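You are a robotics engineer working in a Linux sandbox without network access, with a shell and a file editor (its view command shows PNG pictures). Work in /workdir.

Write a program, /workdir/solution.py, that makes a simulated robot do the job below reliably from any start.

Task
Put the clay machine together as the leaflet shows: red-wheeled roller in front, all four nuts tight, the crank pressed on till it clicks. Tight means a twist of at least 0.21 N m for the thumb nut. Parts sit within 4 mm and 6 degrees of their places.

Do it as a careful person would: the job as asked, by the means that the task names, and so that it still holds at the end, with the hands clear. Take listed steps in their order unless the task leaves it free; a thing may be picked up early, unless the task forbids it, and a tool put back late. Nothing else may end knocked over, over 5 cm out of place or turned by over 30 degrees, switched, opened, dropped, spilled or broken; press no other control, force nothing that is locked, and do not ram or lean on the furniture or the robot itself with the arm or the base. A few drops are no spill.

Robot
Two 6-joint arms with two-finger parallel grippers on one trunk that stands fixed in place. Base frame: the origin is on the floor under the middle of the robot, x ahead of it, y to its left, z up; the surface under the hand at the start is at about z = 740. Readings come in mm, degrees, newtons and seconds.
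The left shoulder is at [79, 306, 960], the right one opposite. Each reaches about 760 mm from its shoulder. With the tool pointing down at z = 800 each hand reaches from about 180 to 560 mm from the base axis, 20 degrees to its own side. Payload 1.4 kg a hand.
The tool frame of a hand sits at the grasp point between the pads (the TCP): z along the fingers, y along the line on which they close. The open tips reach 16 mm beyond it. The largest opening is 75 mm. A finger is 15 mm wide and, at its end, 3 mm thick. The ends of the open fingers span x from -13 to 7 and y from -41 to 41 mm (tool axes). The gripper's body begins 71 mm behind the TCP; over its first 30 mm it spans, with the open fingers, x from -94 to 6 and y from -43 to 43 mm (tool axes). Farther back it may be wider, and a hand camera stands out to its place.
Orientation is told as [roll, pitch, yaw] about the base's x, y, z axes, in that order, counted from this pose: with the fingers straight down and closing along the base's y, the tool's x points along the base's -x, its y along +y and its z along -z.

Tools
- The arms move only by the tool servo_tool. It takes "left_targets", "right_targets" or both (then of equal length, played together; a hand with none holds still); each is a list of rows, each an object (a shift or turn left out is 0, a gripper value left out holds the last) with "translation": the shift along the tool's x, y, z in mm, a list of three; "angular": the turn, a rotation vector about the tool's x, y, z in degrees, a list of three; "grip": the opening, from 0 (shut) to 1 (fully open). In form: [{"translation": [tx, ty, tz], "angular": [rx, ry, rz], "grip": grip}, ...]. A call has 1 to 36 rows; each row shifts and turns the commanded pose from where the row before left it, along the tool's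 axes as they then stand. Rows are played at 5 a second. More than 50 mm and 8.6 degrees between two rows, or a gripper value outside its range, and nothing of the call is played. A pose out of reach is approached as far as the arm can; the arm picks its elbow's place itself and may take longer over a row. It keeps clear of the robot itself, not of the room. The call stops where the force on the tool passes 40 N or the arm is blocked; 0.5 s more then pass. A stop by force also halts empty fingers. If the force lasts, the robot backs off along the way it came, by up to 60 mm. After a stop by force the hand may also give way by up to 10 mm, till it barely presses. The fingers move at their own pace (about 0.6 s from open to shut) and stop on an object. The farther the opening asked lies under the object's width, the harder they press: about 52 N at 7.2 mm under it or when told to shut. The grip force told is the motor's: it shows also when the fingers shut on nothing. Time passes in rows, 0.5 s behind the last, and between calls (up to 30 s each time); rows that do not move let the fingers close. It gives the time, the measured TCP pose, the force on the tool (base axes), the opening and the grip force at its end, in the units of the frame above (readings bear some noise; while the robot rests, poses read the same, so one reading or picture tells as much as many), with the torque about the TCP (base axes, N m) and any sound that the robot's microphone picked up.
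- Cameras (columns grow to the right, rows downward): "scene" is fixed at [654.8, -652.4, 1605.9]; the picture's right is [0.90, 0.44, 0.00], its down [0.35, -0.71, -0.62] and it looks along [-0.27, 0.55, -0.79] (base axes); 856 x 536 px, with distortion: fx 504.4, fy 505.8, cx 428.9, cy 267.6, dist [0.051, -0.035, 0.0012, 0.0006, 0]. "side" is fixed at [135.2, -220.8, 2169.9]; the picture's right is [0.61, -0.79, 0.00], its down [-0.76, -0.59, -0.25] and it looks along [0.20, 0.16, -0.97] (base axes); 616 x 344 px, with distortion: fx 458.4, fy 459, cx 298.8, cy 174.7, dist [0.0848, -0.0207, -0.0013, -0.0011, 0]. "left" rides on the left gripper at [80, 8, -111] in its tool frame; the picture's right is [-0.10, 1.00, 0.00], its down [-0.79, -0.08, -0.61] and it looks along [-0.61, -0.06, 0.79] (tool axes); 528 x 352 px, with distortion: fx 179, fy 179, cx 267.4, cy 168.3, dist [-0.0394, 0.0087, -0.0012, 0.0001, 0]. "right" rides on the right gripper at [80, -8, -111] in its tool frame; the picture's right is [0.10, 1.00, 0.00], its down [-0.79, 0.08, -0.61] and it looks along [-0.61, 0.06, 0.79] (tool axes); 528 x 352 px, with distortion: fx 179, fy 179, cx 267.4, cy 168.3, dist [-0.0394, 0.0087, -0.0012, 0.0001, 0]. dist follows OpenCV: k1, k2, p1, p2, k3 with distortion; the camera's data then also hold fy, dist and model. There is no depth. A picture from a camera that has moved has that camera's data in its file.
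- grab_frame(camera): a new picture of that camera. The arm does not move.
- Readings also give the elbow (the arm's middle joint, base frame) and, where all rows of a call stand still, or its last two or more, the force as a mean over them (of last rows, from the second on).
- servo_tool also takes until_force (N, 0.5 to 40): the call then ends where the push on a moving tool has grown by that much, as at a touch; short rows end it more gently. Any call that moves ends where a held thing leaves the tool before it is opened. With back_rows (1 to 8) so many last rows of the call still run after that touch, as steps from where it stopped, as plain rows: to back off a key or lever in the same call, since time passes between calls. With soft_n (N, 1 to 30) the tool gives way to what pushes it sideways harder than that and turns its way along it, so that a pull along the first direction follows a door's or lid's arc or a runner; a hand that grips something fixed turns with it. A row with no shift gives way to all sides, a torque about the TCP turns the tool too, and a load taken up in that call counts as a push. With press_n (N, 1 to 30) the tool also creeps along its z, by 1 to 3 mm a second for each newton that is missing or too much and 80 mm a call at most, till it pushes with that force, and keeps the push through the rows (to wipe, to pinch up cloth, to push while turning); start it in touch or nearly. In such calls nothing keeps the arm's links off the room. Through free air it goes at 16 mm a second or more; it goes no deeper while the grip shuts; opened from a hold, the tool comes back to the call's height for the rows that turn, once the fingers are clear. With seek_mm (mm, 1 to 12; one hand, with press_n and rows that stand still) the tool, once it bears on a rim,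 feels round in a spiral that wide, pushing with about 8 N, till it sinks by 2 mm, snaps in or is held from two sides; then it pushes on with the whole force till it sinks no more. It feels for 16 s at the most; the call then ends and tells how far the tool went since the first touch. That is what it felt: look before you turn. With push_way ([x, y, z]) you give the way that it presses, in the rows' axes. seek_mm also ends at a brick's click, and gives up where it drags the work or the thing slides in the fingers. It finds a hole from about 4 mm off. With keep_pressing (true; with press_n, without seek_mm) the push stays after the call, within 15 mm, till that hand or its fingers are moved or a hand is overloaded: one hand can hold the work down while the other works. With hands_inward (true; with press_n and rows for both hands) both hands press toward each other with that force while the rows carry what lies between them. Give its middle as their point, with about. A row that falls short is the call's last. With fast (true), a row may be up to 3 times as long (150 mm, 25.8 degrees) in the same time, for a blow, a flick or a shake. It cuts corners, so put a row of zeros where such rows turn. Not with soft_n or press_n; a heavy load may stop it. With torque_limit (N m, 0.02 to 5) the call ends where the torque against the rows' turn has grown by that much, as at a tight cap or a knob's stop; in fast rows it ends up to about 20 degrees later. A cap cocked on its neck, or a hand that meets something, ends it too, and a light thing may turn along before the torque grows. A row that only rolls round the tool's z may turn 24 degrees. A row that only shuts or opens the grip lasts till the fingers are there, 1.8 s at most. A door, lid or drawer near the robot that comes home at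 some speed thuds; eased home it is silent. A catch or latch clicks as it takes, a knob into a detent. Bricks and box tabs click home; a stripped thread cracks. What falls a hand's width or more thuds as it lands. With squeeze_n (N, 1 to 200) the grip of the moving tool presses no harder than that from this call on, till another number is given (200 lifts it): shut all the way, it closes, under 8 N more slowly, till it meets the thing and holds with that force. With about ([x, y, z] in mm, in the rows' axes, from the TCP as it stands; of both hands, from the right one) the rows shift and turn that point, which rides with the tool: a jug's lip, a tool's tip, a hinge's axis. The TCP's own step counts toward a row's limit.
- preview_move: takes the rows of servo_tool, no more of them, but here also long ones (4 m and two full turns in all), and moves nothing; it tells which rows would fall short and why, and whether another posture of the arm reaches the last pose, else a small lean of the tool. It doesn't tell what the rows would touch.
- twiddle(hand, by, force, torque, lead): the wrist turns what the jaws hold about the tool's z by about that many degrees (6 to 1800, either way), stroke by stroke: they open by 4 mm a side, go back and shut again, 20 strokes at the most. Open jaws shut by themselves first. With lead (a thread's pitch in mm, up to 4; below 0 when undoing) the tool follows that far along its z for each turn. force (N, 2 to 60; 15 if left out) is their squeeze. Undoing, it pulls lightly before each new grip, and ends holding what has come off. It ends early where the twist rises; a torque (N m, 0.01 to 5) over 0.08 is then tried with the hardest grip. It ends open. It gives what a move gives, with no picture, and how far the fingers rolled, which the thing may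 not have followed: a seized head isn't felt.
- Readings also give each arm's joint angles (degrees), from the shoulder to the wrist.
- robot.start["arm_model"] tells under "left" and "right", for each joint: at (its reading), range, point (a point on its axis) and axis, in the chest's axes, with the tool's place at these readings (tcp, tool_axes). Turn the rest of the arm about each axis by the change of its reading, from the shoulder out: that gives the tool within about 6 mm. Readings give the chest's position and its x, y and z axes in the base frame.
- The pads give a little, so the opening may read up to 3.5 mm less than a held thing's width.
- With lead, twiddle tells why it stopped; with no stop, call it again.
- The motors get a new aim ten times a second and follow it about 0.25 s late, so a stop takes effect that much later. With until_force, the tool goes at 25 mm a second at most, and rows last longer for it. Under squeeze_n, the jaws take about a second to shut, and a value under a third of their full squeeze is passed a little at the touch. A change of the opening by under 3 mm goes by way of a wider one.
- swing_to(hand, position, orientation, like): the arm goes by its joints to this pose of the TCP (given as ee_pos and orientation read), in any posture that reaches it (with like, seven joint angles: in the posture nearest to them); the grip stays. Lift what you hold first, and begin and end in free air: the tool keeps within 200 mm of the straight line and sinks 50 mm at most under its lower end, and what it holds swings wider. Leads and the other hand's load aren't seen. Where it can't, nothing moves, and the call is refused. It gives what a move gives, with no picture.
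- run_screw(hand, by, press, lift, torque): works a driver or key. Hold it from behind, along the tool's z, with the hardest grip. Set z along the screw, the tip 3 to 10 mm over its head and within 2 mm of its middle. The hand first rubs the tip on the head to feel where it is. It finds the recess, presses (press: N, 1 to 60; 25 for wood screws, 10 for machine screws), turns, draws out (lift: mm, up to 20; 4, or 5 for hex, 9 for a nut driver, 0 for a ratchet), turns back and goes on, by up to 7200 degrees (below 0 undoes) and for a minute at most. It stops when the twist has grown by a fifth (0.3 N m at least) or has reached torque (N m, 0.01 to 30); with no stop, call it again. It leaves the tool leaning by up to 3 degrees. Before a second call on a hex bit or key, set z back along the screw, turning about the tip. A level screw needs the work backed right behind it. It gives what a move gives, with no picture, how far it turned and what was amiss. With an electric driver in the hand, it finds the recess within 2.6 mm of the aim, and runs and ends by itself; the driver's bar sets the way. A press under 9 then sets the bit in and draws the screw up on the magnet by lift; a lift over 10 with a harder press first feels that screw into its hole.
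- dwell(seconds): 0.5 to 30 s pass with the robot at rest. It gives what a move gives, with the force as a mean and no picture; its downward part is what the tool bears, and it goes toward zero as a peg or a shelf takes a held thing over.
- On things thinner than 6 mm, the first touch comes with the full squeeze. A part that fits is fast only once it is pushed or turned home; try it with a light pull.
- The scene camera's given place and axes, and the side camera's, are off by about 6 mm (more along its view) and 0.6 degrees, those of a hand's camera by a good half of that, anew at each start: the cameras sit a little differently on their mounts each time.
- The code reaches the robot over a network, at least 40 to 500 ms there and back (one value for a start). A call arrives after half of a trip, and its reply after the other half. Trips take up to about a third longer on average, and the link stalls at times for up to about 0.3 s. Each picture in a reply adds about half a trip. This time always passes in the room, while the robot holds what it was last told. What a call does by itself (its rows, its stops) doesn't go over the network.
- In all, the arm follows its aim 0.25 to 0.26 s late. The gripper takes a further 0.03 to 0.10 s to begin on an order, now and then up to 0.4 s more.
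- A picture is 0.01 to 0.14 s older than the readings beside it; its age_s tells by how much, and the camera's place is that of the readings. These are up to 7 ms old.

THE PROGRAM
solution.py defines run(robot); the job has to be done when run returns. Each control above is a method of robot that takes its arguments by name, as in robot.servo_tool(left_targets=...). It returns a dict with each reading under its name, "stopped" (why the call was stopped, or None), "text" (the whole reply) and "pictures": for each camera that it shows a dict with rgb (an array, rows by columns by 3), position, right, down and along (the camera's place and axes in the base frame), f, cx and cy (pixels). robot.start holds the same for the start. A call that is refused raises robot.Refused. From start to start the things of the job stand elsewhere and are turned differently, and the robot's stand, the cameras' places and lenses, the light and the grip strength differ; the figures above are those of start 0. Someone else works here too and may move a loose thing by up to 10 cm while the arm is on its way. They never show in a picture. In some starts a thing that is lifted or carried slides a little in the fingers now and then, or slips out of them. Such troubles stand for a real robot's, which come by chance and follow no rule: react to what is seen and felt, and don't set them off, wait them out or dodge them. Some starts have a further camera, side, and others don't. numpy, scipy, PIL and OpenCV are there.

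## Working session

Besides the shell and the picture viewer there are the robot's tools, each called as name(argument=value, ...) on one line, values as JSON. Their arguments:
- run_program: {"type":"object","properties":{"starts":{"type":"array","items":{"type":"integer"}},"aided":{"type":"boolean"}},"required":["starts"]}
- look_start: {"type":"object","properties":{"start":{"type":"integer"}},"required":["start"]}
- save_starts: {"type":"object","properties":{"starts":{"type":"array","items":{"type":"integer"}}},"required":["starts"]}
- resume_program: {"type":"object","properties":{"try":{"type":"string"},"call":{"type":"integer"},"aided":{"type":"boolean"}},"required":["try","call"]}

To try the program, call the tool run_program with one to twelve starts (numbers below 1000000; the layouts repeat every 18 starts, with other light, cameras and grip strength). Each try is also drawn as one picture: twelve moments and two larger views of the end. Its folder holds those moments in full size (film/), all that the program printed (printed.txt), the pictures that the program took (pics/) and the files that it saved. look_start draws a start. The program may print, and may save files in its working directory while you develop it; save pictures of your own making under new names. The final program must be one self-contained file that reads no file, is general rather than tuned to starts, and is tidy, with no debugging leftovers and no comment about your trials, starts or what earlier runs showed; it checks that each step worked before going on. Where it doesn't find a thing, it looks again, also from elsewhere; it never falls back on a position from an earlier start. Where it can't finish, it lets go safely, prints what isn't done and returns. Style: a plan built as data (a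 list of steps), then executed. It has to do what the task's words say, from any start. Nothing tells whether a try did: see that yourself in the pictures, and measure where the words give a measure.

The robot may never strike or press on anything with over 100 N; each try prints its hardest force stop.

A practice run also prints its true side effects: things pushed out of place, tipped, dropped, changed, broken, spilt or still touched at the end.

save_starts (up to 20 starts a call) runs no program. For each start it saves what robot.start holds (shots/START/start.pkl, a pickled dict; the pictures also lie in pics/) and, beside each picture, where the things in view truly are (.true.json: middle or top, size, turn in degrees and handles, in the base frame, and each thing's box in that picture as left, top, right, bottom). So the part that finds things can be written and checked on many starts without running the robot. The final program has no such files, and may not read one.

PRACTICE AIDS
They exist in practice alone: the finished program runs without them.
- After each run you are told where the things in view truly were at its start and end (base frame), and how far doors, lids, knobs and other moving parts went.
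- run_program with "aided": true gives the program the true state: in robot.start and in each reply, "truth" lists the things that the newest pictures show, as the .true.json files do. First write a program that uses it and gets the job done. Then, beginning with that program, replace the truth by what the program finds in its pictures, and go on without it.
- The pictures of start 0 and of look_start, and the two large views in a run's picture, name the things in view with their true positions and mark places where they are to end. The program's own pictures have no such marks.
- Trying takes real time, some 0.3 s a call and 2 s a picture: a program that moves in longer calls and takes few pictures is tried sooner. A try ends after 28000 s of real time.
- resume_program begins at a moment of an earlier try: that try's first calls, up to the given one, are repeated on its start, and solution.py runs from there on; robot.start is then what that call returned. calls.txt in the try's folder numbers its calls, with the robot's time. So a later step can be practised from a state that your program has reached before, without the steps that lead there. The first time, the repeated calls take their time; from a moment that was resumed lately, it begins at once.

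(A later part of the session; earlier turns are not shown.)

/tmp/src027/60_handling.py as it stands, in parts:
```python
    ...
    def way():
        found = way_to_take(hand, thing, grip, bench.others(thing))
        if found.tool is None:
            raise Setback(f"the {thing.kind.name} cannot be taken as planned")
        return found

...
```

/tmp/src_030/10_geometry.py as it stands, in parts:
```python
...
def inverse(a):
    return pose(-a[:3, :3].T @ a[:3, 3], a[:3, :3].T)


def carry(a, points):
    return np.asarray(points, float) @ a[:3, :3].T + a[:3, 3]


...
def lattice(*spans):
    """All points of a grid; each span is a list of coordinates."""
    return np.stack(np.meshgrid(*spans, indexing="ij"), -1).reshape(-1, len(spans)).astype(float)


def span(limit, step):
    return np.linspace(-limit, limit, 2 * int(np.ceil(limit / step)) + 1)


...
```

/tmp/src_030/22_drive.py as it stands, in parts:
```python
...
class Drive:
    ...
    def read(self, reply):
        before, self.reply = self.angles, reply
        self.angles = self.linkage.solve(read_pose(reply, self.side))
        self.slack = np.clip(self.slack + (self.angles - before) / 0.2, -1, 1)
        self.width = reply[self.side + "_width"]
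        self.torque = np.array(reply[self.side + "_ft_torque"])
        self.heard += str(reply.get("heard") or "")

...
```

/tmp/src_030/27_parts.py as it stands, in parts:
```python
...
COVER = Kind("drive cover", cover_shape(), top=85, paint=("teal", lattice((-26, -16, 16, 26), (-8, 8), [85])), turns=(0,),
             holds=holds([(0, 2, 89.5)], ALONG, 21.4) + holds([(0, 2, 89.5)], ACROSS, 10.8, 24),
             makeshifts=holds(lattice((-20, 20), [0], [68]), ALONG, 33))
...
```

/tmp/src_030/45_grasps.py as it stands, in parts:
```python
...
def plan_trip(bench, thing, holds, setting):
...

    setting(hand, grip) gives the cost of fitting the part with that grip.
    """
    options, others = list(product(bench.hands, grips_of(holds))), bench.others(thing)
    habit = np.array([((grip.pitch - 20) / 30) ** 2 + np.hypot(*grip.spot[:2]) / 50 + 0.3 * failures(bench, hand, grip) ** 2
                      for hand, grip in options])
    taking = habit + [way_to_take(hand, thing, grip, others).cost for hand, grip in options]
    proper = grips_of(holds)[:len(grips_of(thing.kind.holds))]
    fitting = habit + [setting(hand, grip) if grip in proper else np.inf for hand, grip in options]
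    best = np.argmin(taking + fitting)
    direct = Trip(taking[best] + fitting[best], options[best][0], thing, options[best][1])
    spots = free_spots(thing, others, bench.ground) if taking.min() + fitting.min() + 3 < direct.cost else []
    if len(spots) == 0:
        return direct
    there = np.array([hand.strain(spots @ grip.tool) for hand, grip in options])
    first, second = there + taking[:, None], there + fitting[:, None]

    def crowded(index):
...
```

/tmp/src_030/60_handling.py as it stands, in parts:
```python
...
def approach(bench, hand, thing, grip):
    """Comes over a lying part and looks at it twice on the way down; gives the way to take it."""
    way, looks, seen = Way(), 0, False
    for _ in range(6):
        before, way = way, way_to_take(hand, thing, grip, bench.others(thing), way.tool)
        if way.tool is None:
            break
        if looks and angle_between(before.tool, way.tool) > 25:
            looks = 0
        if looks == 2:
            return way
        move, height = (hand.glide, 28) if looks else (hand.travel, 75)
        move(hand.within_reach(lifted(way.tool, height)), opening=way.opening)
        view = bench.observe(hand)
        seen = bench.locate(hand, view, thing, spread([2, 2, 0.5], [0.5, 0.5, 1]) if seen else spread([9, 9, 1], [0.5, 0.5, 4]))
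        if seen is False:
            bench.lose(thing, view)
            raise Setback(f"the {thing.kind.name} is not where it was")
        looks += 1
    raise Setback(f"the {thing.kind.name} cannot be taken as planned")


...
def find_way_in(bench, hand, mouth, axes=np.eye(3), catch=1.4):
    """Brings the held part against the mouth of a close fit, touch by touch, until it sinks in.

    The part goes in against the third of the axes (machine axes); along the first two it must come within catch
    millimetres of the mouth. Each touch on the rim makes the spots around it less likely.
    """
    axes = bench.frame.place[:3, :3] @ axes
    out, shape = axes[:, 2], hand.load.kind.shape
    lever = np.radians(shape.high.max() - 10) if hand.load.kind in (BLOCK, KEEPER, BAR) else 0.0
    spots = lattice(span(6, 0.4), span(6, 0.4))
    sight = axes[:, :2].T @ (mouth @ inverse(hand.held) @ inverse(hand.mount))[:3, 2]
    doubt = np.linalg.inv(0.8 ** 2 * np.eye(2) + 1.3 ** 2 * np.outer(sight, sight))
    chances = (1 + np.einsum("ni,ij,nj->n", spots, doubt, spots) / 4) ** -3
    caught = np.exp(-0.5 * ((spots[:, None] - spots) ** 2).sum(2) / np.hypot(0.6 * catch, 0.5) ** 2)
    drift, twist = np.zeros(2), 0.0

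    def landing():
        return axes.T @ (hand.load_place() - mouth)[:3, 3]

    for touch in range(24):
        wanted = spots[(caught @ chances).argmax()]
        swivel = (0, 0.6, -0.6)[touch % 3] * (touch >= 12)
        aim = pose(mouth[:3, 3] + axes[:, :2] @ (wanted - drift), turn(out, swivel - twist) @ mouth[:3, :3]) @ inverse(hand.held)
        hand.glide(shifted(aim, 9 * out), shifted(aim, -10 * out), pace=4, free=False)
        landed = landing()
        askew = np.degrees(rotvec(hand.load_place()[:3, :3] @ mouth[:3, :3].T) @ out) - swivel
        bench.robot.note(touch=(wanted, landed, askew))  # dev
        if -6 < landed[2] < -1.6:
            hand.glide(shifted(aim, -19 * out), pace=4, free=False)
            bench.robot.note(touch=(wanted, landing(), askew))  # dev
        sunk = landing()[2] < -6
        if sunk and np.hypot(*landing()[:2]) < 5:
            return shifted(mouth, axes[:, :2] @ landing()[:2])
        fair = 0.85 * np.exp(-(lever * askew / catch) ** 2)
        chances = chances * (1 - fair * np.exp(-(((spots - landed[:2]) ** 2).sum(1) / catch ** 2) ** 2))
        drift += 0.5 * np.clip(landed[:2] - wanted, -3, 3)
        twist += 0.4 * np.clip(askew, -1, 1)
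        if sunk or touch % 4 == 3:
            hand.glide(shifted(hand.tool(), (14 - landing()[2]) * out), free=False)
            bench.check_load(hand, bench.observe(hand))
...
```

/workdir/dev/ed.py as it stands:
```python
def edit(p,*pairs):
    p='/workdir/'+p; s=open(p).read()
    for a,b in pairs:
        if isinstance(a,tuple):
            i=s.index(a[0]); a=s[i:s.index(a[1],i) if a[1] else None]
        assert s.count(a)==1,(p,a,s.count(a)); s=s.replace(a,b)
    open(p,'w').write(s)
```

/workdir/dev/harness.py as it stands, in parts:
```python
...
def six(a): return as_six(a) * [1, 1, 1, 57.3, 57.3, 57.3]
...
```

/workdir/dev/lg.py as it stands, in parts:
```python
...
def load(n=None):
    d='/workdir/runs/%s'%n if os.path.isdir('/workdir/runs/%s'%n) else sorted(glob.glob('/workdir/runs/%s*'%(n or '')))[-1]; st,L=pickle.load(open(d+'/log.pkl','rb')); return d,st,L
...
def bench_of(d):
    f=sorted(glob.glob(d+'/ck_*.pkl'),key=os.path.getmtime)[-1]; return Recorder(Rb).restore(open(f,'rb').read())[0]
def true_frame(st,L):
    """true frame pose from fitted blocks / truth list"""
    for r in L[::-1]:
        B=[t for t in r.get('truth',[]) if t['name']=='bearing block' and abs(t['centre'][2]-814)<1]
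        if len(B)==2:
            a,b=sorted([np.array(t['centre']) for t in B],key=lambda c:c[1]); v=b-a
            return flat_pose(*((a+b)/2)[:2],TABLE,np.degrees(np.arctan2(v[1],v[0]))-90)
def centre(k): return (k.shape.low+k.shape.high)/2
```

```bash
cd /workdir; cat src/65_nuts.py src/70_crank.py src/80_plan.py; cat dev/harness.py; cat dev/truth.py
```

```text
# ---------------------------------------------------------------- the nuts

THREAD_PITCH, THREAD_LENGTH = 1.25, 7.5
TIGHT, AIMED_TWIST = 0.21, 0.33
LIFT = 18    # how high the open fingers go back over the nut


def start_nut(bench, step):
    """Sets a nut on its stud, where the thread begins."""
    hand, way = fetch(bench, step)
    nut = hand.load
    hover(bench, hand, lifted(way.place, step.entry + 20))
    with hand.way_out(lifted(way.tool, step.entry + 12)):
        lower(hand, lifted(onto_studs(bench, hand, step, way.place), THREAD_LENGTH), 4)
    let_go(hand, lifted(step.place(bench), THREAD_LENGTH), 16)
    if not sits(bench.inspect(hand, nut, []), 6):
        bench.lose(nut, bench.observe(hand))
        raise Setback("the nut is not on its stud")
    nut.fitted = True


def around(seat, azimuths, heights, grip):
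    """The poses of a hand that holds a nut at these azimuths and heights over its seat."""
    azimuths, heights = np.broadcast_arrays(azimuths, heights)
    return np.array([seat @ flat_pose(0, 0, height, azimuth) for azimuth, height in zip(azimuths, heights)]) @ grip.tool


def best_stroke(bench, nut, seat):
    """The hand and grip that turn a nut best, and the azimuths at which a stroke begins and ends."""
    azimuths, points, strokes = np.arange(175, -180, -5), gripper_points(46), []
    for hand, grip in product(bench.hands, grips_of(NUT.holds)):
        tools = around(seat, azimuths, 0, grip)
        fine = np.maximum(hand.strain(tools), hand.strain(lifted(tools, LIFT))) < 1.3
        for index in np.flatnonzero(fine):
            fine[index] = clearance(carry(tools[index], points[points[:, 2] < -10]), bench.others(nut)) > 5
        for first, beyond in np.flatnonzero(np.diff(np.r_[0, fine, 0])).reshape(-1, 2):
            middle, half = azimuths[first:beyond].mean(), min(2.5 * (beyond - first - 1), 85)
            stretch = max(20 - hand.room(tools[first:beyond])[:, 2].min(), 0)
            worth = 2 * half - 2 * max(grip.pitch - 22, 0) - max(15 - grip.pitch, 0) - 5 * stretch
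            if half >= 10:
                strokes.append((worth - 25 * failures(bench, hand, grip), hand, grip, middle + half, middle - half))
    if not strokes:
        raise Setback("no hand can turn the nut")
    return max(strokes, key=lambda stroke: stroke[0])[1:]


def arc(start, end):
    """Azimuths, row by row, of a turn that begins and ends gently."""
    steps = np.r_[0.4, np.ones(int(abs(end - start) / 7.4)), 0.6, 0.25]
    return start + (end - start) * np.cumsum(steps) / steps.sum()


def tighten(bench, step):
    """Turns a nut down its stud stroke by stroke, until grip after grip meets more twist than is asked for."""
    seat = step.place(bench)
    nut = min((thing for thing in bench.things if thing.kind is NUT), key=lambda thing: thing.distance(seat))
    hand, grip, first, last = best_stroke(bench, nut, seat)
    drive, bench.trip = hand.drive, Trip(0, hand, nut, grip)
    bench.robot.tag = "tighten"  # dev
    bench.make_way(hand)
    hand.travel(hand.within_reach(around(seat, [first], 45, grip)[0]), opening=46)
    bench.observe(hand)
    hand.glide(around(seat, [first], THREAD_LENGTH + 10, grip)[0], pace=6)

    def azimuth():
        return yaw_of(inverse(seat) @ hand.tool() @ inverse(grip.tool))

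    drift, free_running, resisted, misses = np.zeros(3), [0.0], [], 0
    for _ in range(int(2 * 360 * THREAD_LENGTH / THREAD_PITCH / (first - last)) + 8):
        height, back = nut.place[2, 3] - seat[2, 3], arc(azimuth(), first)
        heights = height + LIFT * np.r_[np.minimum(np.arange(1, len(back) + 1) / 3, 1), 1 - eased(5)]
        drive.follow(hand.curve(shifted(around(seat, np.r_[back, [first] * 5], heights, grip), -drift)), free=False)
        miss = (hand.tool() - around(seat, [first], height, grip)[0])[:3, 3]
        drift += 0.35 * np.clip(miss - EZ, -6, 6)
        bench.robot.note(miss=miss)  # dev
        misses = misses + 1 if np.linalg.norm(miss - EZ) > 5 else 0
        if 0 < misses < 6:
            continue
        if misses or not grip.width - 4 < hand.jaws(0) < grip.width + 3:
            break
        aims, _ = drive.leading(hand.curve(around(seat, arc(first, last), height - 3, grip)), drive.angles)
        stopped = not drive.send([*aims, aims[-1]], torque_limit=AIMED_TWIST)
        stroke, reading = first - azimuth(), drive.torque[2]
        twist = np.median(free_running) - reading
        nut.place = lifted(seat, max(height - THREAD_PITCH * stroke / 360, 0))
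        bench.robot.note(stroke=(stroke, height, twist, drive.reply["stopped"]))  # dev
        drive.relax({1: 46}, anyway=True)
        if not stopped and twist < TIGHT:
            free_running.append(reading)
        resisted = [*resisted, twist] if stopped or twist > 1.25 * TIGHT else []
        plainly = stopped and stroke < 30 and height < 0.8 and max(resisted) > 2 * TIGHT
        if sum(met > 1.25 * TIGHT for met in resisted) >= (2 if plainly else 4):
            hand.rise(70)
            nut.place = seat
            bench.robot.say("   tight", height, twist)  # dev
            return
    hand.jaws(46)
    hand.rise(70)
    raise Setback("the nut does not come tight")
# ---------------------------------------------------------------- the crank

def way_to_press(hand, grip, seat, others, reach):
    """The best way to bring the crank to its seat from reach mm outside; it may stand at any angle on its shaft."""
    angles = np.arange(-30, 91, 7.5)
    places = np.array([seat @ pose(rotation=turn(EY, angle)) for angle in angles])
    tools = places @ grip.tool
    outside = shifted(tools, -reach * seat[:3, 1])
    costs = np.maximum(hand.strain(tools), hand.strain(outside)) + (90 - angles) / 200

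    def crowded(index):
        points = carry(tools[index], gripper_points(round(grip.width + 8)))
        return crowding(min(clearance(points, others), points[:, 2].min() - TABLE), 8)

    cost, index = cheapest(costs, crowded)
    return Way() if index is None else Way(cost, tools[index], places[index])


def press_on(bench, step):
    """Starts the crank on the shaft and presses it home, harder and harder until it clicks."""
    hand, way = fetch(bench, step)
    crank, drive, out = hand.load, hand.drive, -bench.frame.place[:3, 1]
    hover(bench, hand, shifted(way.place, (step.entry + 18) * out))
    drive.heard = ""

    def clicked():
        return "click" in drive.heard or "snap" in drive.heard

    def push(force):
        """Pushes along the shaft with so many newtons, or pulls; gives how far the crank then is from its seat."""
        lead = drive.leading([home], hand.calibration.angles(shifted(hand.tool(), 10 * np.sign(force) * out)))[0][0]
        drive.anchor()
        drive.send(np.linspace(drive.aim, lead + drive.yielding(home, -force * out), 5)[[1, 2, 3, 4, 4]])
        bench.robot.say("   press", force, six(inverse(way.place) @ hand.load_place()), drive.width, drive.heard, drive.reply["stopped"])  # dev
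        return (hand.load_place() - way.place)[:3, 3] @ out

    with hand.way_out(shifted(way.tool, (step.entry + 18) * out)):
        mouth = find_way_in(bench, hand, shifted(way.place, step.entry * out), np.c_[EX, EZ, -EY])
        home = hand.calibration.angles(shifted(mouth, -step.entry * out) @ inverse(hand.held))
        for force in range(1, 30, 4):
            if not clicked():
                push(force)
        if not clicked() and push(-6) > 2.5:
            raise Setback("the crank does not click on")
    let_go(hand, step.place(bench) @ pose(rotation=turn(EY, 90)), 10)
    crank.fitted = True
# ---------------------------------------------------------------- the plan

@dataclass
class Step:
    name: str
    action: object                # action(bench, step) does it, or raises a Setback
    kind: Kind = None
    seat: tuple = (0, 0, 0)       # the part's place in the machine's axes
    entry: float = 0.0            # how far from its seat it meets the machine
    start: object = onto_studs    # how it is started there
    perches: tuple = ()           # where else it may come to rest

    def place(self, bench):
        return bench.frame.place @ pose(self.seat)

    def way(self, bench, hand, grip):
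        others = [thing for thing in bench.others() if thing.fitted or thing.kind is not self.kind]
        if self.kind is CRANK:
            return way_to_press(hand, grip, self.place(bench), others, self.entry + 12)
        return way_to_set(hand, self.kind, grip, self.place(bench), others, self.entry + 12)


def look_around(bench, step):
    bench.survey()


def look_over(bench, step):
    """Looks at the finished machine from several sides: each part that shows must be seen in its seat."""
    parts = [thing for thing in bench.things if thing.kind in PARTS]
    shown, confirmed = set(), set()
    for hand, spot in product(bench.hands, BEARINGS):
        view = bench.look_at(hand, *spot)
        for part in parts:
            fit = bench.measure(hand, view, part)
            if fit.count > 40:
                shown.add(part)
            if fit.score > 0.38 and sits(inverse(part.place) @ view.camera @ fit.place, 5):
                confirmed.add(part)
            bench.robot.say("   over", part.kind.name, "%.2f" % fit.score, fit.count, six(inverse(part.place) @ view.camera @ fit.place))  # dev
        if confirmed >= set(parts):
            break
    if shown - confirmed:
        raise Failure("not seen in place: " + ", ".join(part.kind.name for part in shown - confirmed))


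ON_A_RAIL = tuple(pose((6 * side, 0, 2.4), turn(EY, -5 * side)) for side in (-1, 1))
STUDS = {"rear left": (STUD_X, STUD_Y), "front left": (-STUD_X, STUD_Y),
         "rear right": (STUD_X, -STUD_Y), "front right": (-STUD_X, -STUD_Y)}

PLAN = [
    Step("find the frame and the parts", look_around),
    Step("set the crumb pan in", set_in, PAN, (0, 0, 8), 52, onto_rail, ON_A_RAIL),
    Step("set the left bearing block on", set_in, BLOCK, (0, STUD_Y, 60), 67),
    Step("set the right bearing block on", set_in, BLOCK, (0, -STUD_Y, 60), 67),
    Step("lay the red-wheeled roller in front", set_in, DRIVE_ROLLER, (-13.5, 0, 72), 27, into_slots),
    Step("lay the blue-wheeled roller behind it", set_in, IDLE_ROLLER, (13.5, 0, 72), 27, into_slots),
    Step("set the drive cover on", set_in, COVER, (0, 103, 8), 80, into_bay),
    Step("set the left roller keeper on", set_in, KEEPER, (0, STUD_Y, 88.5), 38.5),
    Step("set the right roller keeper on", set_in, KEEPER, (0, -STUD_Y, 88.5), 38.5),
    Step("set the rear tie bar on", set_in, BAR, (STUD_X, 0, 99.5), 27.5),
    Step("set the front tie bar on", set_in, BAR, (-STUD_X, 0, 99.5), 27.5),
    *(Step(f"{verb} the {corner} nut", action, NUT, (*stud, 111.5), 15.5)
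      for corner, stud in STUDS.items() for verb, action in (("start", start_nut), ("tighten", tighten))),
    Step("press the crank on", press_on, CRANK, (-13.5, -94, 72), 15),
    Step("look the machine over", look_over),
]


def carry_out(bench, step):
    """Does one step of the plan, trying again in another way after each setback."""
    bench.failed_trips, bench.phantoms = [], []
    for _ in range(10):
        bench.trip = None
        try:
            free_hands(bench)
            return step.action(bench, step)
        except (Setback, bench.robot.Refused) as setback:
            print(f"{step.name}: {str(setback)[:100]}")
            bench.robot.say("SETBACK", step.name, setback)  # dev
            if bench.trip is not None:
                bench.failed_trips.append(bench.trip)
    raise Failure("too many setbacks")


def stand_clear(bench):
    """Puts down whatever is held and takes the hands away."""
    for _ in range(3):
        with suppress(Setback, bench.robot.Refused):
            free_hands(bench)
            bench.make_way()
            return


def run(robot):
    bench = Bench(robot)
    for index, step in enumerate(PLAN):
        robot.checkpoint(str(index), (bench, index))  # dev
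        try:
            carry_out(bench, step)
        except Failure as failure:
            print(f"Stopped: {failure}. Not done: " + "; ".join(left.name for left in PLAN[index:]))
            break
    else:
        print("The clay machine is put together.")
    robot.checkpoint("end", (bench, index))  # dev
    stand_clear(bench)
    bench.overview()  # dev

# ---- dev harness
import pickle, time, traceback, io, base64, zlib
_G = globals()
class _P(pickle.Pickler):
    def persistent_id(s, o):
        if isinstance(o, Recorder): return ('robot',)
        if isinstance(o, Kind): return ('name', next(k for k, v in _G.items() if v is o))
        if isinstance(o, type) and _G.get(o.__name__) is o and o.__module__ == Kind.__module__: return ('name', o.__name__)
class Recorder:
    def __init__(s, robot):
        s.robot, s.start, s.Refused, s.log, s.tag, s.base = robot, robot.start, robot.Refused, [], '', 0
    def __getattr__(s, name):
        if name.startswith('__'): raise AttributeError(name)
        def call(**kw):
            rep = getattr(s.robot, name)(**kw)
            s.log.append(dict(rep, call=name, args=kw, tag=s.tag, n=s.base + len(s.log) + 1))
            return rep
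        return call
    def note(s, **kw):
        if s.log: s.log[-1].update(kw)
    def say(s, *a):
        with open('said.txt', 'a') as f: print('[%d]' % (s.base + len(s.log)), *a, file=f)
    def save(s): pickle.dump((s.start, s.log), open('log.pkl', 'wb'))
    def checkpoint(s, name, state):
        f = io.BytesIO(); n = s.base + len(s.log); _P(f).dump((n, state)); open('ck_%s.pkl' % name, 'wb').write(f.getvalue()); s.say('checkpoint', name, 'call', n)
    def restore(s, data=None):
        class U(pickle.Unpickler):
            def persistent_load(u, p): return s if p[0] == 'robot' else _G[p[1]]
        s.base, state = U(io.BytesIO(data or zlib.decompress(base64.b64decode(CHECKPOINT)))).load(); return state
np.set_printoptions(precision=2, suppress=True, linewidth=200)
def six(a): return as_six(a) * [1, 1, 1, 57.3, 57.3, 57.3]
if 'run' in _G:
    _run = run
    def run(robot):
        rec = Recorder(robot)
        try: _run(rec)
        finally: rec.save()
KINDS={k.name:k for k in (PAN,BLOCK,DRIVE_ROLLER,IDLE_ROLLER,COVER,KEEPER,BAR,NUT,CRANK)}
def true_things(truth):
    out=[]
    for t in truth:
        k=KINDS.get(t['name'])
        if k is None: continue
        yaw=t['yaw']+{'crumb pan':90,'bearing block':90,'roller keeper':90,'tie bar':90,'drive cover':90}.get(k.name,0)
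        off={'drive roller':(0,3,0),'idle roller':(0,-7.5,0),'crank':(-24.5,29,0)}.get(k.name,(0,0,0))
        out.append(Thing(k,flat_pose(*t['centre'][:2],TABLE+k.rest,yaw)@pose(off)))
    return out
GOALS=[(PAN,(0,0,7),55),(BLOCK,(0,75,58),70),(BLOCK,(0,-75,58),70),(DRIVE_ROLLER,(-13.5,0,69),40),(IDLE_ROLLER,(13.5,0,69),40),(COVER,(0,103.5,7),80),
 (KEEPER,(0,75,86),42),(KEEPER,(0,-75,86),42),(BAR,(37,0,97),30),(BAR,(-37,0,97),30)]+[(NUT,(x,y,109),18) for x in(37,-37) for y in(75,-75)]
```

```bash
cd /workdir; ls runs | tr '\n' ' '; cat dev/slips.py; cat dev/lg.py; cat dev/ed.py
```

```text
002_start1 003_start0 004_start0 005_start16 006_start16 007_start16 007_start34 008_start16 009_start16 010_start16 011_start16 012_start16 013_start16 014_start16 015_start16 016_start16 017_start16 018_start16 019_start16 020_start16 021_start16 022_start16 023_start16 024_start0 024_start13 024_start15 024_start3 024_start5 024_start9 025_start0 025_start13 025_start16 025_start5 026_start0 026_start13 026_start16 026_start3 026_start5 026_start9 027_start0 027_start1 027_start10 027_start12 027_start14 027_start16 027_start17 027_start2 027_start3 027_start5 027_start6 027_start9 028_start10 028_start3 029_start108 029_start109 029_start112 029_start113 029_start114 029_start116 029_start117 029_start119 029_start120 029_start121 029_start122 029_start125 030_start200 030_start201 030_start203 030_start204 030_start205 030_start206 030_start207 030_start208 030_start210 030_start213 030_start214 030_start215 exec(open('/workdir/dev/lg.py').read())
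for d in sorted(glob.glob('runs/'+sys.argv[1])):
    if not os.path.exists(d+'/log.pkl'): continue
    st,L=pickle.load(open(d+'/log.pkl','rb')); ev=[]
    for i,r in enumerate(L):
        if r.get('stopped') and 'left the tool' in r['stopped']:
            h='left' if 'left_targets' in r['args'] else 'right'
            T0={(t['name'],tuple(t['centre'])) for t in L[i-1].get('truth',[])}
            ch=[(t['name'],t['centre'],t['tilt']) for t in r.get('truth',[]) if (t['name'],tuple(t['centre'])) not in T0]
            lifts=sum(1 for q in L[:i+1] if 'miss' in q and q['tag'].startswith('take'))
            ev.append((r['n'],r['tag'],r['stopped'][:18],'z',L[i-1].get(h+'_ee_pos',[0,0,0])[2],r[h+'_ee_pos'][2],'t',r['time_s'],r.get('heard'),ch))
    print(d,len(L),'slid',[(r['n'],r['load'][0][-5:],np.round(r['load'][4][:3]).tolist()) for r in L if 'load' in r and len(r['load'])>5 and r['load'][5] is True and np.linalg.norm(r['load'][4][:3])>3.5])
    for e in ev: print('    ',*e)
exec(open('/workdir/dev/env.py').read()); exec(open('/workdir/dev/truth.py').read()); exec(open('/workdir/dev/harness.py').read())
def load(n=None):
    d='/workdir/runs/%s'%n if os.path.isdir('/workdir/runs/%s'%n) else sorted(glob.glob('/workdir/runs/%s*'%(n or '')))[-1]; st,L=pickle.load(open(d+'/log.pkl','rb')); return d,st,L
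def brief(L,a=0,b=None):
    for r in L[a:b]:
        if r['call']=='grab_frame': print(r['n'],r['tag'],'pic',r['args']['camera'],np.round(r.get('frame',0),2),r.get('part',(0,0,0))[:3],r.get('load',(0,0,0))[:3]); continue
        h='left' if 'left_targets' in r['args'] or r['args'].get('hand')=='left' else 'right'
        print(r['n'],r['tag'],h[0],len(r['args'].get(h+'_targets',[])),'t%.1f'%r['time_s'],r[h+'_ee_pos'],np.array(r[h+'_joint angles'])[JOINTS],r[h+'_width'],r[h+'_contact_force'],r['stopped'] or '')
def view_of(r):
    v=View(next(iter(r['pictures'].values())))
    if 'camera' in r: v.camera=r['camera']
    return v
def show(L,idx,F,extra=(),box=None,k=3,cols=2,out='v/a.png',size=None,gain=1.2):
    ims=[]
    for i in idx:
        r=next(x for x in L if x['n']==i); v=view_of(r); items=[]
        if 'load' in r: items.append((KINDS[r['load'][0]].shape,r['mount']@r['load'][3]))
        if 'part' in r: items.append((KINDS[r['part'][0]].shape,inverse(v.camera)@r['part'][3]))
        if F is not None: items.append((FRAME.shape,inverse(v.camera)@F))
        items+=[(s,inverse(v.camera)@T) for s,T in extra]
        ims.append(overlay(v,items,box=box,k=k,size=size,gain=gain))
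    sheet(ims,cols,out)
class Rb: start=None; Refused=None
def bench_of(d):
    f=sorted(glob.glob(d+'/ck_*.pkl'),key=os.path.getmtime)[-1]; return Recorder(Rb).restore(open(f,'rb').read())[0]
def true_frame(st,L):
    """true frame pose from fitted blocks / truth list"""
    for r in L[::-1]:
        B=[t for t in r.get('truth',[]) if t['name']=='bearing block' and abs(t['centre'][2]-814)<1]
        if len(B)==2:
            a,b=sorted([np.array(t['centre']) for t in B],key=lambda c:c[1]); v=b-a
            return flat_pose(*((a+b)/2)[:2],TABLE,np.degrees(np.arctan2(v[1],v[0]))-90)
def centre(k): return (k.shape.low+k.shape.high)/2
def edit(p,*pairs):
    p='/workdir/'+p; s=open(p).read()
    for a,b in pairs:
        if isinstance(a,tuple):
            i=s.index(a[0]); a=s[i:s.index(a[1],i) if a[1] else None]
        assert s.count(a)==1,(p,a,s.count(a)); s=s.replace(a,b)
    open(p,'w').write(s)
```

```bash
cd /workdir; grep -h "SETBACK" runs/029_*/said.txt runs/030_*/said.txt | sed 's/^\[[0-9]*\] //' | sort | uniq -c | sort -rn | head -50; grep -l "slipped\|does not sit\|stopped" runs/029_*/said.txt runs/030_*/said.txt
```

```text
     10 SETBACK set the right roller keeper on the roller keeper is not where it was
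     10 SETBACK set the left bearing block on no hand can bring the bearing block to its place
     10 SETBACK set the front tie bar on no hand can bring the tie bar to its place
      9 SETBACK set the drive cover on no drive cover is to be seen
      8 SETBACK set the crumb pan in no hand can bring the crumb pan to its place
      4 SETBACK set the right bearing block on the bearing block is not where it was
      2 SETBACK tighten the rear right nut the nut does not come tight
      2 SETBACK tighten the rear left nut the nut does not come tight
      2 SETBACK set the right roller keeper on the roller keeper does not go in
      2 SETBACK set the crumb pan in the crumb pan is not where it was
      1 SETBACK start the rear right nut the thumb nut has slipped out of the fingers
      1 SETBACK start the rear left nut the thumb nut has slipped out of the fingers
      1 SETBACK start the front right nut the thumb nut does not go in
      1 SETBACK start the front right nut the left arm was stopped (stopped in row 9 (left hand): the held thing left the tool; the commanded pose is now the measured one)
      1 SETBACK set the rear tie bar on the tie bar is not where it was
      1 SETBACK set the rear tie bar on the tie bar is not in the machine
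      1 SETBACK set the left roller keeper on the roller keeper is not where it was
      1 SETBACK set the front tie bar on the tie bar has slipped out of the fingers
      1 SETBACK set the drive cover on the left arm was stopped (stopped in row 9 (left hand): the held thing left the tool; the commanded pose is now the measured one)
      1 SETBACK set the crumb pan in the fingers closed to 15 mm on the crumb pan
      1 SETBACK set the crumb pan in the crumb pan cannot be taken as planned
runs/029_start114/said.txt
runs/030_start201/said.txt
runs/030_start205/said.txt
runs/030_start207/said.txt
runs/030_start215/said.txt
```

```bash
cd /workdir; python dev/slips.py '029_*'; python dev/slips.py '030_*'; python dev/slips.py '027_*' | grep -v "^runs"
```

```text
runs/029_start108 743 slid []
runs/029_start109 760 slid [(35, 'b pan', [-0.0, -0.0, -4.0])]
runs/029_start112 742 slid []
runs/029_start113 88 slid [(66, 'b pan', [-0.0, -4.0, -2.0])]
runs/029_start114 354 slid []
     147 set drive cover stopped in row 9 ( z 891.3 1017.0 t 450.3 None [('drive roller', [496.0, -115.0, 812.0], 90), ('drive cover', [480.0, 41.0, 766.0], 80), ('leaflet', [812.0, -6.0, 873.0], 0)]
runs/029_start116 75 slid [(36, 'b pan', [0.0, 1.0, -3.0]), (50, 'b pan', [-1.0, -3.0, -2.0]), (64, 'b pan', [-1.0, -3.0, -8.0])]
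runs/029_start117 278 slid [(72, 'block', [0.0, -0.0, -4.0])]
runs/029_start119 637 slid [(53, 'block', [-0.0, 0.0, -4.0]), (187, 'eeper', [-5.0, -0.0, 2.0]), (209, 'e bar', [0.0, -6.0, -2.0]), (619, 'crank', [1.0, 0.0, -7.0])]
runs/029_start120 737 slid []
runs/029_start121 688 slid []
runs/029_start122 733 slid [(35, 'b pan', [-0.0, 1.0, 4.0])]
runs/029_start125 257 slid []
runs/030_start200 769 slid []
runs/030_start201 711 slid []
     465 take thumb nut stopped in row 13  z 772.1 816.6 t 1285.1 None [('thumb nut', [127.0, 721.0, 748.0], 0)]
runs/030_start203 787 slid []
runs/030_start204 882 slid [(72, 'b pan', [1.0, 6.0, -3.0]), (90, 'b pan', [-0.0, 4.0, -2.0]), (140, 'block', [3.0, -0.0, 1.0])]
runs/030_start205 1030 slid [(74, 'block', [1.0, 0.0, -4.0]), (377, 'eeper', [-2.0, 0.0, -9.0]), (399, 'eeper', [2.0, -0.0, 4.0]), (905, 'b nut', [4.0, -0.0, -1.0])]
     883 set thumb nut stopped in row 9 ( z 784.6 930.3 t 2597.4 thud [('thumb nut', [425.0, 430.0, 748.0], 0)]
runs/030_start206 896 slid [(207, 'eeper', [4.0, 0.0, -2.0]), (294, 'e bar', [0.0, -2.0, 3.0])]
runs/030_start207 989 slid []
     422 take thumb nut stopped in row 10  z 757.1 793.2 t 1093.7 None [('thumb nut', [481.0, -63.0, 748.0], 0)]
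runs/030_start208 838 slid [(310, 'e bar', [-0.0, -6.0, -0.0])]
runs/030_start210 809 slid []
runs/030_start213 781 slid []
runs/030_start214 727 slid []
runs/030_start215 924 slid []
     314 take tie bar stopped in row 11  z 758.8 800.7 t 858.5 None [('tie bar', [492.0, -276.0, 746.0], 0)]
     915 strip stopped in row 14  z 874.0 880.3 t 2560.6 None []
     514 take thumb nut stopped in row 8 ( z 764.9 815.1 t 1458.7 None [('thumb nut', [505.0, 281.0, 748.0], 0)]
```

```bash
cd /workdir; cat > dev/crank.py <<'E'
exec(open('/workdir/dev/lg.py').read())
for d in sorted(glob.glob('runs/'+sys.argv[1])):
    if not os.path.exists(d+'/log.pkl'): continue
    st,L=pickle.load(open(d+'/log.pkl','rb'))
    F=true_frame(st,L)
    if F is None: continue
    for r in L[::-1]:
        c=[t for t in r.get('truth',[]) if t['name']=='crank']
        ro=[t for t in r.get('truth',[]) if t['name']=='drive roller']
        if c: break
    S=[l for l in open(d+'/said.txt') if 'over crank' in l]
    print(d,carry(inverse(F),c[0]['centre']),{k:v for k,v in c[0].items() if k in('yaw','tilt','size')},carry(inverse(F),ro[0]['centre']) if ro else None)
    for s in S[:6]:
        if float(s.split()[3])>0.35: print('      ',s.strip())
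E
python dev/crank.py '030_*'; python dev/crank.py '029_*' | grep ^runs
```

```text
runs/030_start200 [ -13.3  -121.41   47.  ] {'size': [70.0, 21.0, 58.0], 'yaw': 6.0, 'tilt': 90} [-13.52  -3.41  72.  ]
       [765]    over crank 0.44 53 [ 0.49  1.17  1.03 -0.2  -0.41 -0.51]
runs/030_start201 [ -13.44 -121.62   47.  ] {'size': [70.0, 21.0, 58.0], 'yaw': -136.0, 'tilt': 90} [-13.44  -4.24  72.  ]
       [707]    over crank 0.68 17 [ 0.32  0.41  0.31 -0.11 -0.04  0.63]
runs/030_start203 [ -15.  -120.5   47. ] {'size': [70.0, 21.0, 58.0], 'yaw': 179.0, 'tilt': 90} [-14.   -2.5  72. ]
       [783]    over crank 0.74 16 [ 0.59  0.55 -1.58  0.14  0.22  0.98]
runs/030_start204 [ -11.3  -120.93   47.  ] {'size': [70.0, 21.0, 58.0], 'yaw': 1.0, 'tilt': 90} [-12.52  -2.92  72.  ]
       [878]    over crank 0.60 30 [ 0.7   1.17  2.05 -0.14  0.4  -0.23]
runs/030_start205 [ -14.3  -121.41   47.  ] {'size': [70.0, 21.0, 58.0], 'yaw': 8.0, 'tilt': 90} [-13.52  -3.41  72.  ]
       [1026]    over crank 0.56 32 [ 0.63  1.77  1.81  0.14 -0.13  0.15]
runs/030_start206 [ -13.  -120.5   47. ] {'size': [70.0, 21.0, 58.0], 'yaw': 179.0, 'tilt': 90} [-13.   -2.5  72. ]
       [892]    over crank 0.54 101 [ 0.77  2.34  0.95 -0.12  0.21  0.23]
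runs/030_start207 [ -16.3  -120.39   47.  ] {'size': [70.0, 21.0, 58.0], 'yaw': 180.0, 'tilt': 90} [-13.52  -2.41  72.  ]
       [985]    over crank 0.57 97 [ 0.5   1.09 -0.25  0.47  1.76  0.58]
runs/030_start208 [ -15.  -120.5   47. ] {'size': [70.0, 21.0, 58.0], 'yaw': 179.0, 'tilt': 90} [-14.   -2.5  72. ]
       [834]    over crank 0.75 14 [ 0.68  0.69 -2.54  0.38  0.35  1.19]
runs/030_start210 [ -15. -121.   47.] {'size': [70.0, 21.0, 58.0], 'yaw': 180.0, 'tilt': 90} [-13.  -3.  72.]
       [802]    over crank 0.64 15 [ 0.93  0.91 -1.64  0.24  0.23  1.59]
runs/030_start213 [ -15.31 -121.9    47.  ] {'size': [70.0, 21.0, 58.0], 'yaw': -180.0, 'tilt': 90} [-13.52  -2.91  72.  ]
       [777]    over crank 0.58 16 [ 0.33  0.27 -2.63  0.37  0.37  0.51]
runs/030_start214 [ -13.3  -120.41   47.  ] {'size': [70.0, 21.0, 58.0], 'yaw': 174.0, 'tilt': 90} [-13.52  -2.41  72.  ]
       [723]    over crank 0.45 53 [ 0.24  0.88  0.09 -0.9  -0.25  0.33]
runs/030_start215 [ -16.  -121.5   47. ] {'size': [70.0, 21.0, 58.0], 'yaw': 180.0, 'tilt': 90} [-14.   -3.5  72. ]
       [889]    over crank 0.47 35 [ 0.3   1.52 -0.55 -0.06  0.   -0.3 ]
runs/029_start108 [ -12.7  -121.59   47.  ] {'size': [70.0, 21.0, 58.0], 'yaw': 22.0, 'tilt': 90} [-13.48  -3.59  72.  ]
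runs/029_start109 [ -12.  -120.5   47. ] {'size': [70.0, 21.0, 58.0], 'yaw': 0.0, 'tilt': 90} [-13.   -2.5  72. ]
runs/029_start112 [ -13. -122.   47.] {'size': [70.0, 21.0, 58.0], 'yaw': 178.0, 'tilt': 90} [-13.  -4.  72.]
runs/029_start114 [ 161.87 -245.08   10.  ] {'size': [70.0, 21.0, 58.0], 'yaw': -13.0, 'tilt': 90} [-13.53  -4.91  72.  ]
runs/029_start117 [  73.  -305.5   10. ] {'size': [70.0, 21.0, 58.0], 'yaw': 26.0, 'tilt': 90} [-14.   -4.5  72. ]
runs/029_start119 [ -12.7  -120.59   47.  ] {'size': [70.0, 21.0, 58.0], 'yaw': 179.0, 'tilt': 90} [-13.48  -2.59  72.  ]
runs/029_start120 [ -16.3  -121.39   47.  ] {'size': [70.0, 21.0, 58.0], 'yaw': 180.0, 'tilt': 90} [-13.52  -3.41  72.  ]
runs/029_start121 [ -14. -121.   47.] {'size': [70.0, 21.0, 58.0], 'yaw': 174.0, 'tilt': 90} [-14.  -3.  72.]
runs/029_start122 [ -13.31 -122.41   47.  ] {'size': [70.0, 21.0, 58.0], 'yaw': 178.0, 'tilt': 90} [-13.53  -4.41  72.  ]
runs/029_start125 [  83.  -214.5   10. ] {'size': [70.0, 21.0, 58.0], 'yaw': 13.0, 'tilt': 90} [-14.   -4.5  72. ]
```

```bash
cd /workdir; cp -r src /tmp/src_030b; cat > /tmp/e1.py <<'E'
exec(open('/workdir/dev/ed.py').read())
edit('src/60_handling.py',
 ("""        move, height = (hand.glide, 28) if looks else (hand.travel, 75)
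""","""        camera_height = (way.tool @ inverse(hand.mount) - way.tool)[2, 3]
        move, height = (hand.glide, np.clip(95 - camera_height, 28, 66)) if looks else (hand.travel, 75)
"""),
 ("""    spots = lattice(span(6, 0.4), span(6, 0.4))
    sight = axes[:, :2].T @ (mouth @ inverse(hand.held) @ inverse(hand.mount))[:3, 2]
    doubt = np.linalg.inv(0.8 ** 2 * np.eye(2) + 1.3 ** 2 * np.outer(sight, sight))
""","""    spots = lattice(span(9, 0.5), span(9, 0.5))
    sight = axes[:, :2].T @ (mouth @ inverse(hand.held) @ inverse(hand.mount))[:3, 2]
    depth = 1.2 + 3 * np.sin(np.radians(hand.grip.pitch)) ** 4
    doubt = np.linalg.inv(0.8 ** 2 * np.eye(2) + depth ** 2 * np.outer(sight, sight))
"""),
 ("for touch in range(24):","for touch in range(30):"),
 ("if sunk and np.hypot(*landing()[:2]) < 5:","if sunk and np.hypot(*landing()[:2]) < 8.5:"),
)
edit('src/45_grasps.py',
 ("""    fitting = habit + [setting(hand, grip) if grip in proper else np.inf for hand, grip in options]
""","""    fitting = habit + [setting(hand, grip) + 2 * (max(grip.pitch - 40, 0) / 8) ** 2 if grip in proper else np.inf
                       for hand, grip in options]
"""))
E
python /tmp/e1.py; cat dev/touch.py; cat dev/tch.py; python dev/touch.py '030_*' | head -70
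```

```text
# python dev/touch.py GLOB : touches per insertion
exec(open('/workdir/dev/lg.py').read())
for d in sorted(glob.glob('runs/'+sys.argv[1])):
    st,L=pickle.load(open(d+'/log.pkl','rb')); out=[]; n=0; tag=''
    for r in L+[dict(tag='')]:
        if r['tag']!=tag:
            if n: out.append('%s%d'%(tag.split()[-1][:2],n))
            n=0; tag=r['tag']
        n+='touch' in r
    print(d[-3:],*out)
# python dev/tch.py RUN A B
exec(open('/workdir/dev/lg.py').read())
d,st,L=load(sys.argv[1]); F=true_frame(st,L); b=bench_of(d); out=[]
for r in L[int(sys.argv[2]):int(sys.argv[3])]:
    if 'touch' in r: out.append('(%s)%.1f'%(' '.join('%.1f'%x for x in r['touch'][1]),r['touch'][2]))
    if 'load' in r:
        k=KINDS[r['load'][0]]; P=inverse(b.frame.place)@r['camera']@r['mount']@r['load'][3]; c=carry(P,centre(k))
        t=[t for t in r.get('truth',[]) if t['name']==k.name]; t=min(t,key=lambda t:np.linalg.norm(carry(inverse(F),t['centre'])-c)) if t else None
        out.append('\n %d %.2f/%d fr %.2f err %s yaw %.1f true %s tilt %s;'%(r['n'],r['load'][1],r['load'][2],r['frame'][0],t and (c-carry(inverse(F),t['centre'])).round(1),yaw_of(P),t and t['yaw'],t and t['tilt']))
print(*out)
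200 pa2 bl1 bl2 ro2 ro2 co1 ke1 ke2 ba2 ba1 nu2 nu2 nu2 nu1 cr1
201 pa2 bl1 bl2 ro2 ro2 co1 ke1 ke1 ba1 ba1 nu1 nu1 nu1 nu3 cr15
203 pa2 bl1 bl2 ro2 ro2 co1 ke2 ke2 ba2 ba1 nu1 nu1 nu1 nu2 cr1
204 pa7 bl2 bl2 ro2 ro2 co1 ke5 ke1 ba1 ba1 nu1 nu1 nu1 nu4 cr8
205 pa2 bl2 bl1 ro2 ro2 co5 ke3 ke24 ke25 ke11 ba1 ba1 nu1 nu2 nu10 nu6 cr5
206 pa2 bl6 bl2 ro2 ro2 co1 ke1 ke1 ba2 ba1 nu2 nu2 nu2 nu1 cr6
207 pa2 bl3 bl1 ro2 ro2 co1 ke4 ke4 ba2 ba3 nu2 nu1 nu1 nu1 cr22
208 pa2 bl1 bl2 ro2 ro2 co1 ke3 ke2 ba4 ba14 nu1 nu1 nu1 nu2 cr1
210 pa2 bl3 bl3 ro2 ro2 co1 ke1 ke3 ba1 ba1 nu1 nu1 nu1 nu2 cr3
213 pa2 bl1 bl2 ro2 ro2 co1 ke2 ke12 ba2 ba1 nu8 nu1 nu1 nu1 cr3
214 pa2 bl1 bl2 ro2 ro2 co1 ke1 ke2 ba1 ba1 nu1 nu1 nu2 nu2 cr1
215 pa2 bl2 bl1 ro2 ro2 co1 ke4 ke1 ba1 ba1 nu3 nu2 nu2 nu2 cr6
```

```bash
cd /workdir; grep -n "cover" runs/030_start205/said.txt | head; grep -n "checkpoint [67] " runs/030_start205/said.txt; cat > /tmp/c.py <<'E'
exec(open('/workdir/dev/lg.py').read())
for run in sorted(glob.glob('runs/030_*'))+sorted(glob.glob('runs/029_*')):
    st,L=pickle.load(open(run+'/log.pkl','rb')); F=true_frame(st,L)
    if F is None: continue
    b=bench_of(run); print(run[-7:])
    for r in L:
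        if r['tag']!='set drive cover': continue
        if 'touch' in r: print('     touch',r['touch'][0],r['touch'][1])
        if 'load' in r:
            k=COVER; P=inverse(b.frame.place)@r['camera']@r['mount']@r['load'][3]; c=carry(P,centre(k))
            t=[t for t in r.get('truth',[]) if t['name']==k.name]
            if t: print('   ',r['n'],'%.2f/%d'%r['load'][1:3],'believed',c,'true',carry(inverse(F),t[0]['centre']),'rot',six(P)[3:],t[0]['yaw'],t[0]['tilt'])
E
python /tmp/c.py
```

```text
13:[150] set the drive cover on left cost 2.4 az -90 pitch 45.0 [ 0.   2.  89.5] None
59:[1023]    over drive cover 0.65 140 [-0.88 -0.88 -4.56 -0.34  1.62  0.12]
74:[1026]    over drive cover 0.73 97 [ 0.7  -0.06 -1.16 -0.63  0.16  0.33]
12:[150] checkpoint 6 call 150
14:[187] checkpoint 7 call 187
tart200
    161 0.57/185 believed [ -1.   101.1  157.52] true [ -0.83 101.51 158.  ] rot [-0.5   0.2   0.36] -90.0 1
     touch [0 0] [ 1.79  0.05 -1.12]
tart201
    172 0.70/175 believed [  1.45 103.55 160.91] true [  2.83 105.36 162.  ] rot [ 0.37 -1.24 -0.21] -45.0 1
     touch [0 0] [0.36 2.24 2.34]
tart203
    171 0.66/180 believed [  1.3  102.54 158.67] true [  1.  104.5 159. ] rot [-1.12 -2.17 -0.07] -91.0 3
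     touch [0 0] [ 0.26  1.01 -3.52]
tart204
    228 0.67/206 believed [ -2.29 100.34 159.46] true [ -2.85  99.02 159.  ] rot [-0.56  0.72  0.09] -90.0 1
     touch [0 0] [ 0.3  -1.36  1.41]
tart205
    166 0.78/171 believed [  2.38 103.56 160.83] true [  2.2  105.49 160.  ] rot [-0.81 -2.49 -0.14] -90.0 3
     touch [0 0] [ 5.43  0.36 15.36]
    169 0.78/170 believed [  6.8  102.98 162.71] true [  4.2  105.47 161.  ] rot [-0.07 -1.17 -0.04] -90.0 2
     touch [0 4] [ 4.22 -1.36 12.28]
    172 0.79/169 believed [  3.47 102.95 158.76] true [  2.2  105.49 158.  ] rot [-0.03 -0.52  0.2 ] -90.0 1
     touch [ 0 -4] [ 2.01 -0.9  15.52]
    175 0.77/168 believed [ -2.78 102.27 150.9 ] true [ -4.81 104.53 150.  ] rot [0.25 0.91 0.2 ] -90.0 0
     touch [4 0] [ 3.36 -0.73 13.9 ]
    178 0.78/169 believed [  3.37 102.47 153.34] true [  3.2  105.48 153.  ] rot [0.03 0.02 0.18] -90.0 1
     touch [-4  0] [ 0.56  0.14 -2.15]
tart206
    188 0.61/155 believed [ -1.05 108.63 158.92] true [ -3.  108.5 159. ] rot [ 1.81 -2.14  0.48] -90.0 2
     touch [0 0] [-0.8  -0.03 -5.53]
tart207
    197 0.69/146 believed [ -2.42 105.36 157.04] true [ -2.8  105.52 157.  ] rot [0.42 0.72 0.48] -90.0 1
     touch [0 0] [-1.33  1.08 -1.25]
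tart208
    168 0.61/186 believed [  1.7  102.08 158.52] true [  1.  101.5 159. ] rot [ 0.09 -0.22  0.2 ] -90.0 0
     touch [0 0] [-1.83 -0.95 -2.07]
tart210
    199 0.57/184 believed [ -0.31 101.8  159.34] true [ -1. 101. 160.] rot [-1.18 -0.11  0.59] -90.0 1
     touch [0 0] [-1.27  2.96 -4.6 ]
tart213
    161 0.73/171 believed [  1.03 102.88 160.43] true [  3.21 105.98 160.  ] rot [-0.53 -2.55  0.14] -90.0 2
     touch [0 0] [ 2.31 -0.08  6.4 ]
tart214
    160 0.74/177 believed [  0.48 103.78 166.18] true [  1.2  105.49 167.  ] rot [-0.01 -0.38  0.76] -89.0 0
     touch [0 0] [ 1.89  1.76 -2.05]
tart215
    172 0.64/186 believed [ -3.66 100.5  159.92] true [ -6.  100.5 161. ] rot [-1.18  0.52 -0.64] -92.0 2
     touch [0 0] [-0.55 -1.39 -0.09]
tart108
    135 0.66/179 believed [ -1.12 104.67 160.79] true [ -1.2  105.49 162.  ] rot [-1.27 -2.92  0.18] -90.0 3
tart109
    164 0.62/182 believed [  6.66 100.14 164.68] true [  6.  100.5 165. ] rot [-2.72 -4.64 -0.35] -91.0 5
tart112
    135 0.79/175 believed [  1.19 103.71 158.74] true [  2. 105. 159.] rot [-0.27 -2.12  0.44] -90.0 2
tart114
tart117
    181 0.61/150 believed [ -5.4  105.75 152.17] true [ -8.  105.5 153. ] rot [0.82 0.54 0.12] -90.0 1
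tart119
    130 0.60/178 believed [ -1.85 103.79 155.33] true [ -3.19 103.48 155.  ] rot [0.56 1.39 0.18] -91.0 1
tart120
    158 0.65/183 believed [ -2.92 102.39 161.22] true [ -3.82 102.53 162.  ] rot [-0.46 -0.23 -0.11] -90.0 0
tart121
    148 0.81/179 believed [ -1.1  104.42 155.82] true [ -2. 105. 157.] rot [ 0.38  0.05 -0.29] -91.0 0
tart122
    190 0.65/186 believed [  1.15 102.79 162.6 ] true [  0.17 101.5  163.  ] rot [-0.35 -0.11  0.14] -90.0 0
tart125
    133 0.67/186 believed [ -2.24 100.4  164.02] true [ -4.  100.5 165. ] rot [-0.4  -0.23 -0.22] -91.0 0
```

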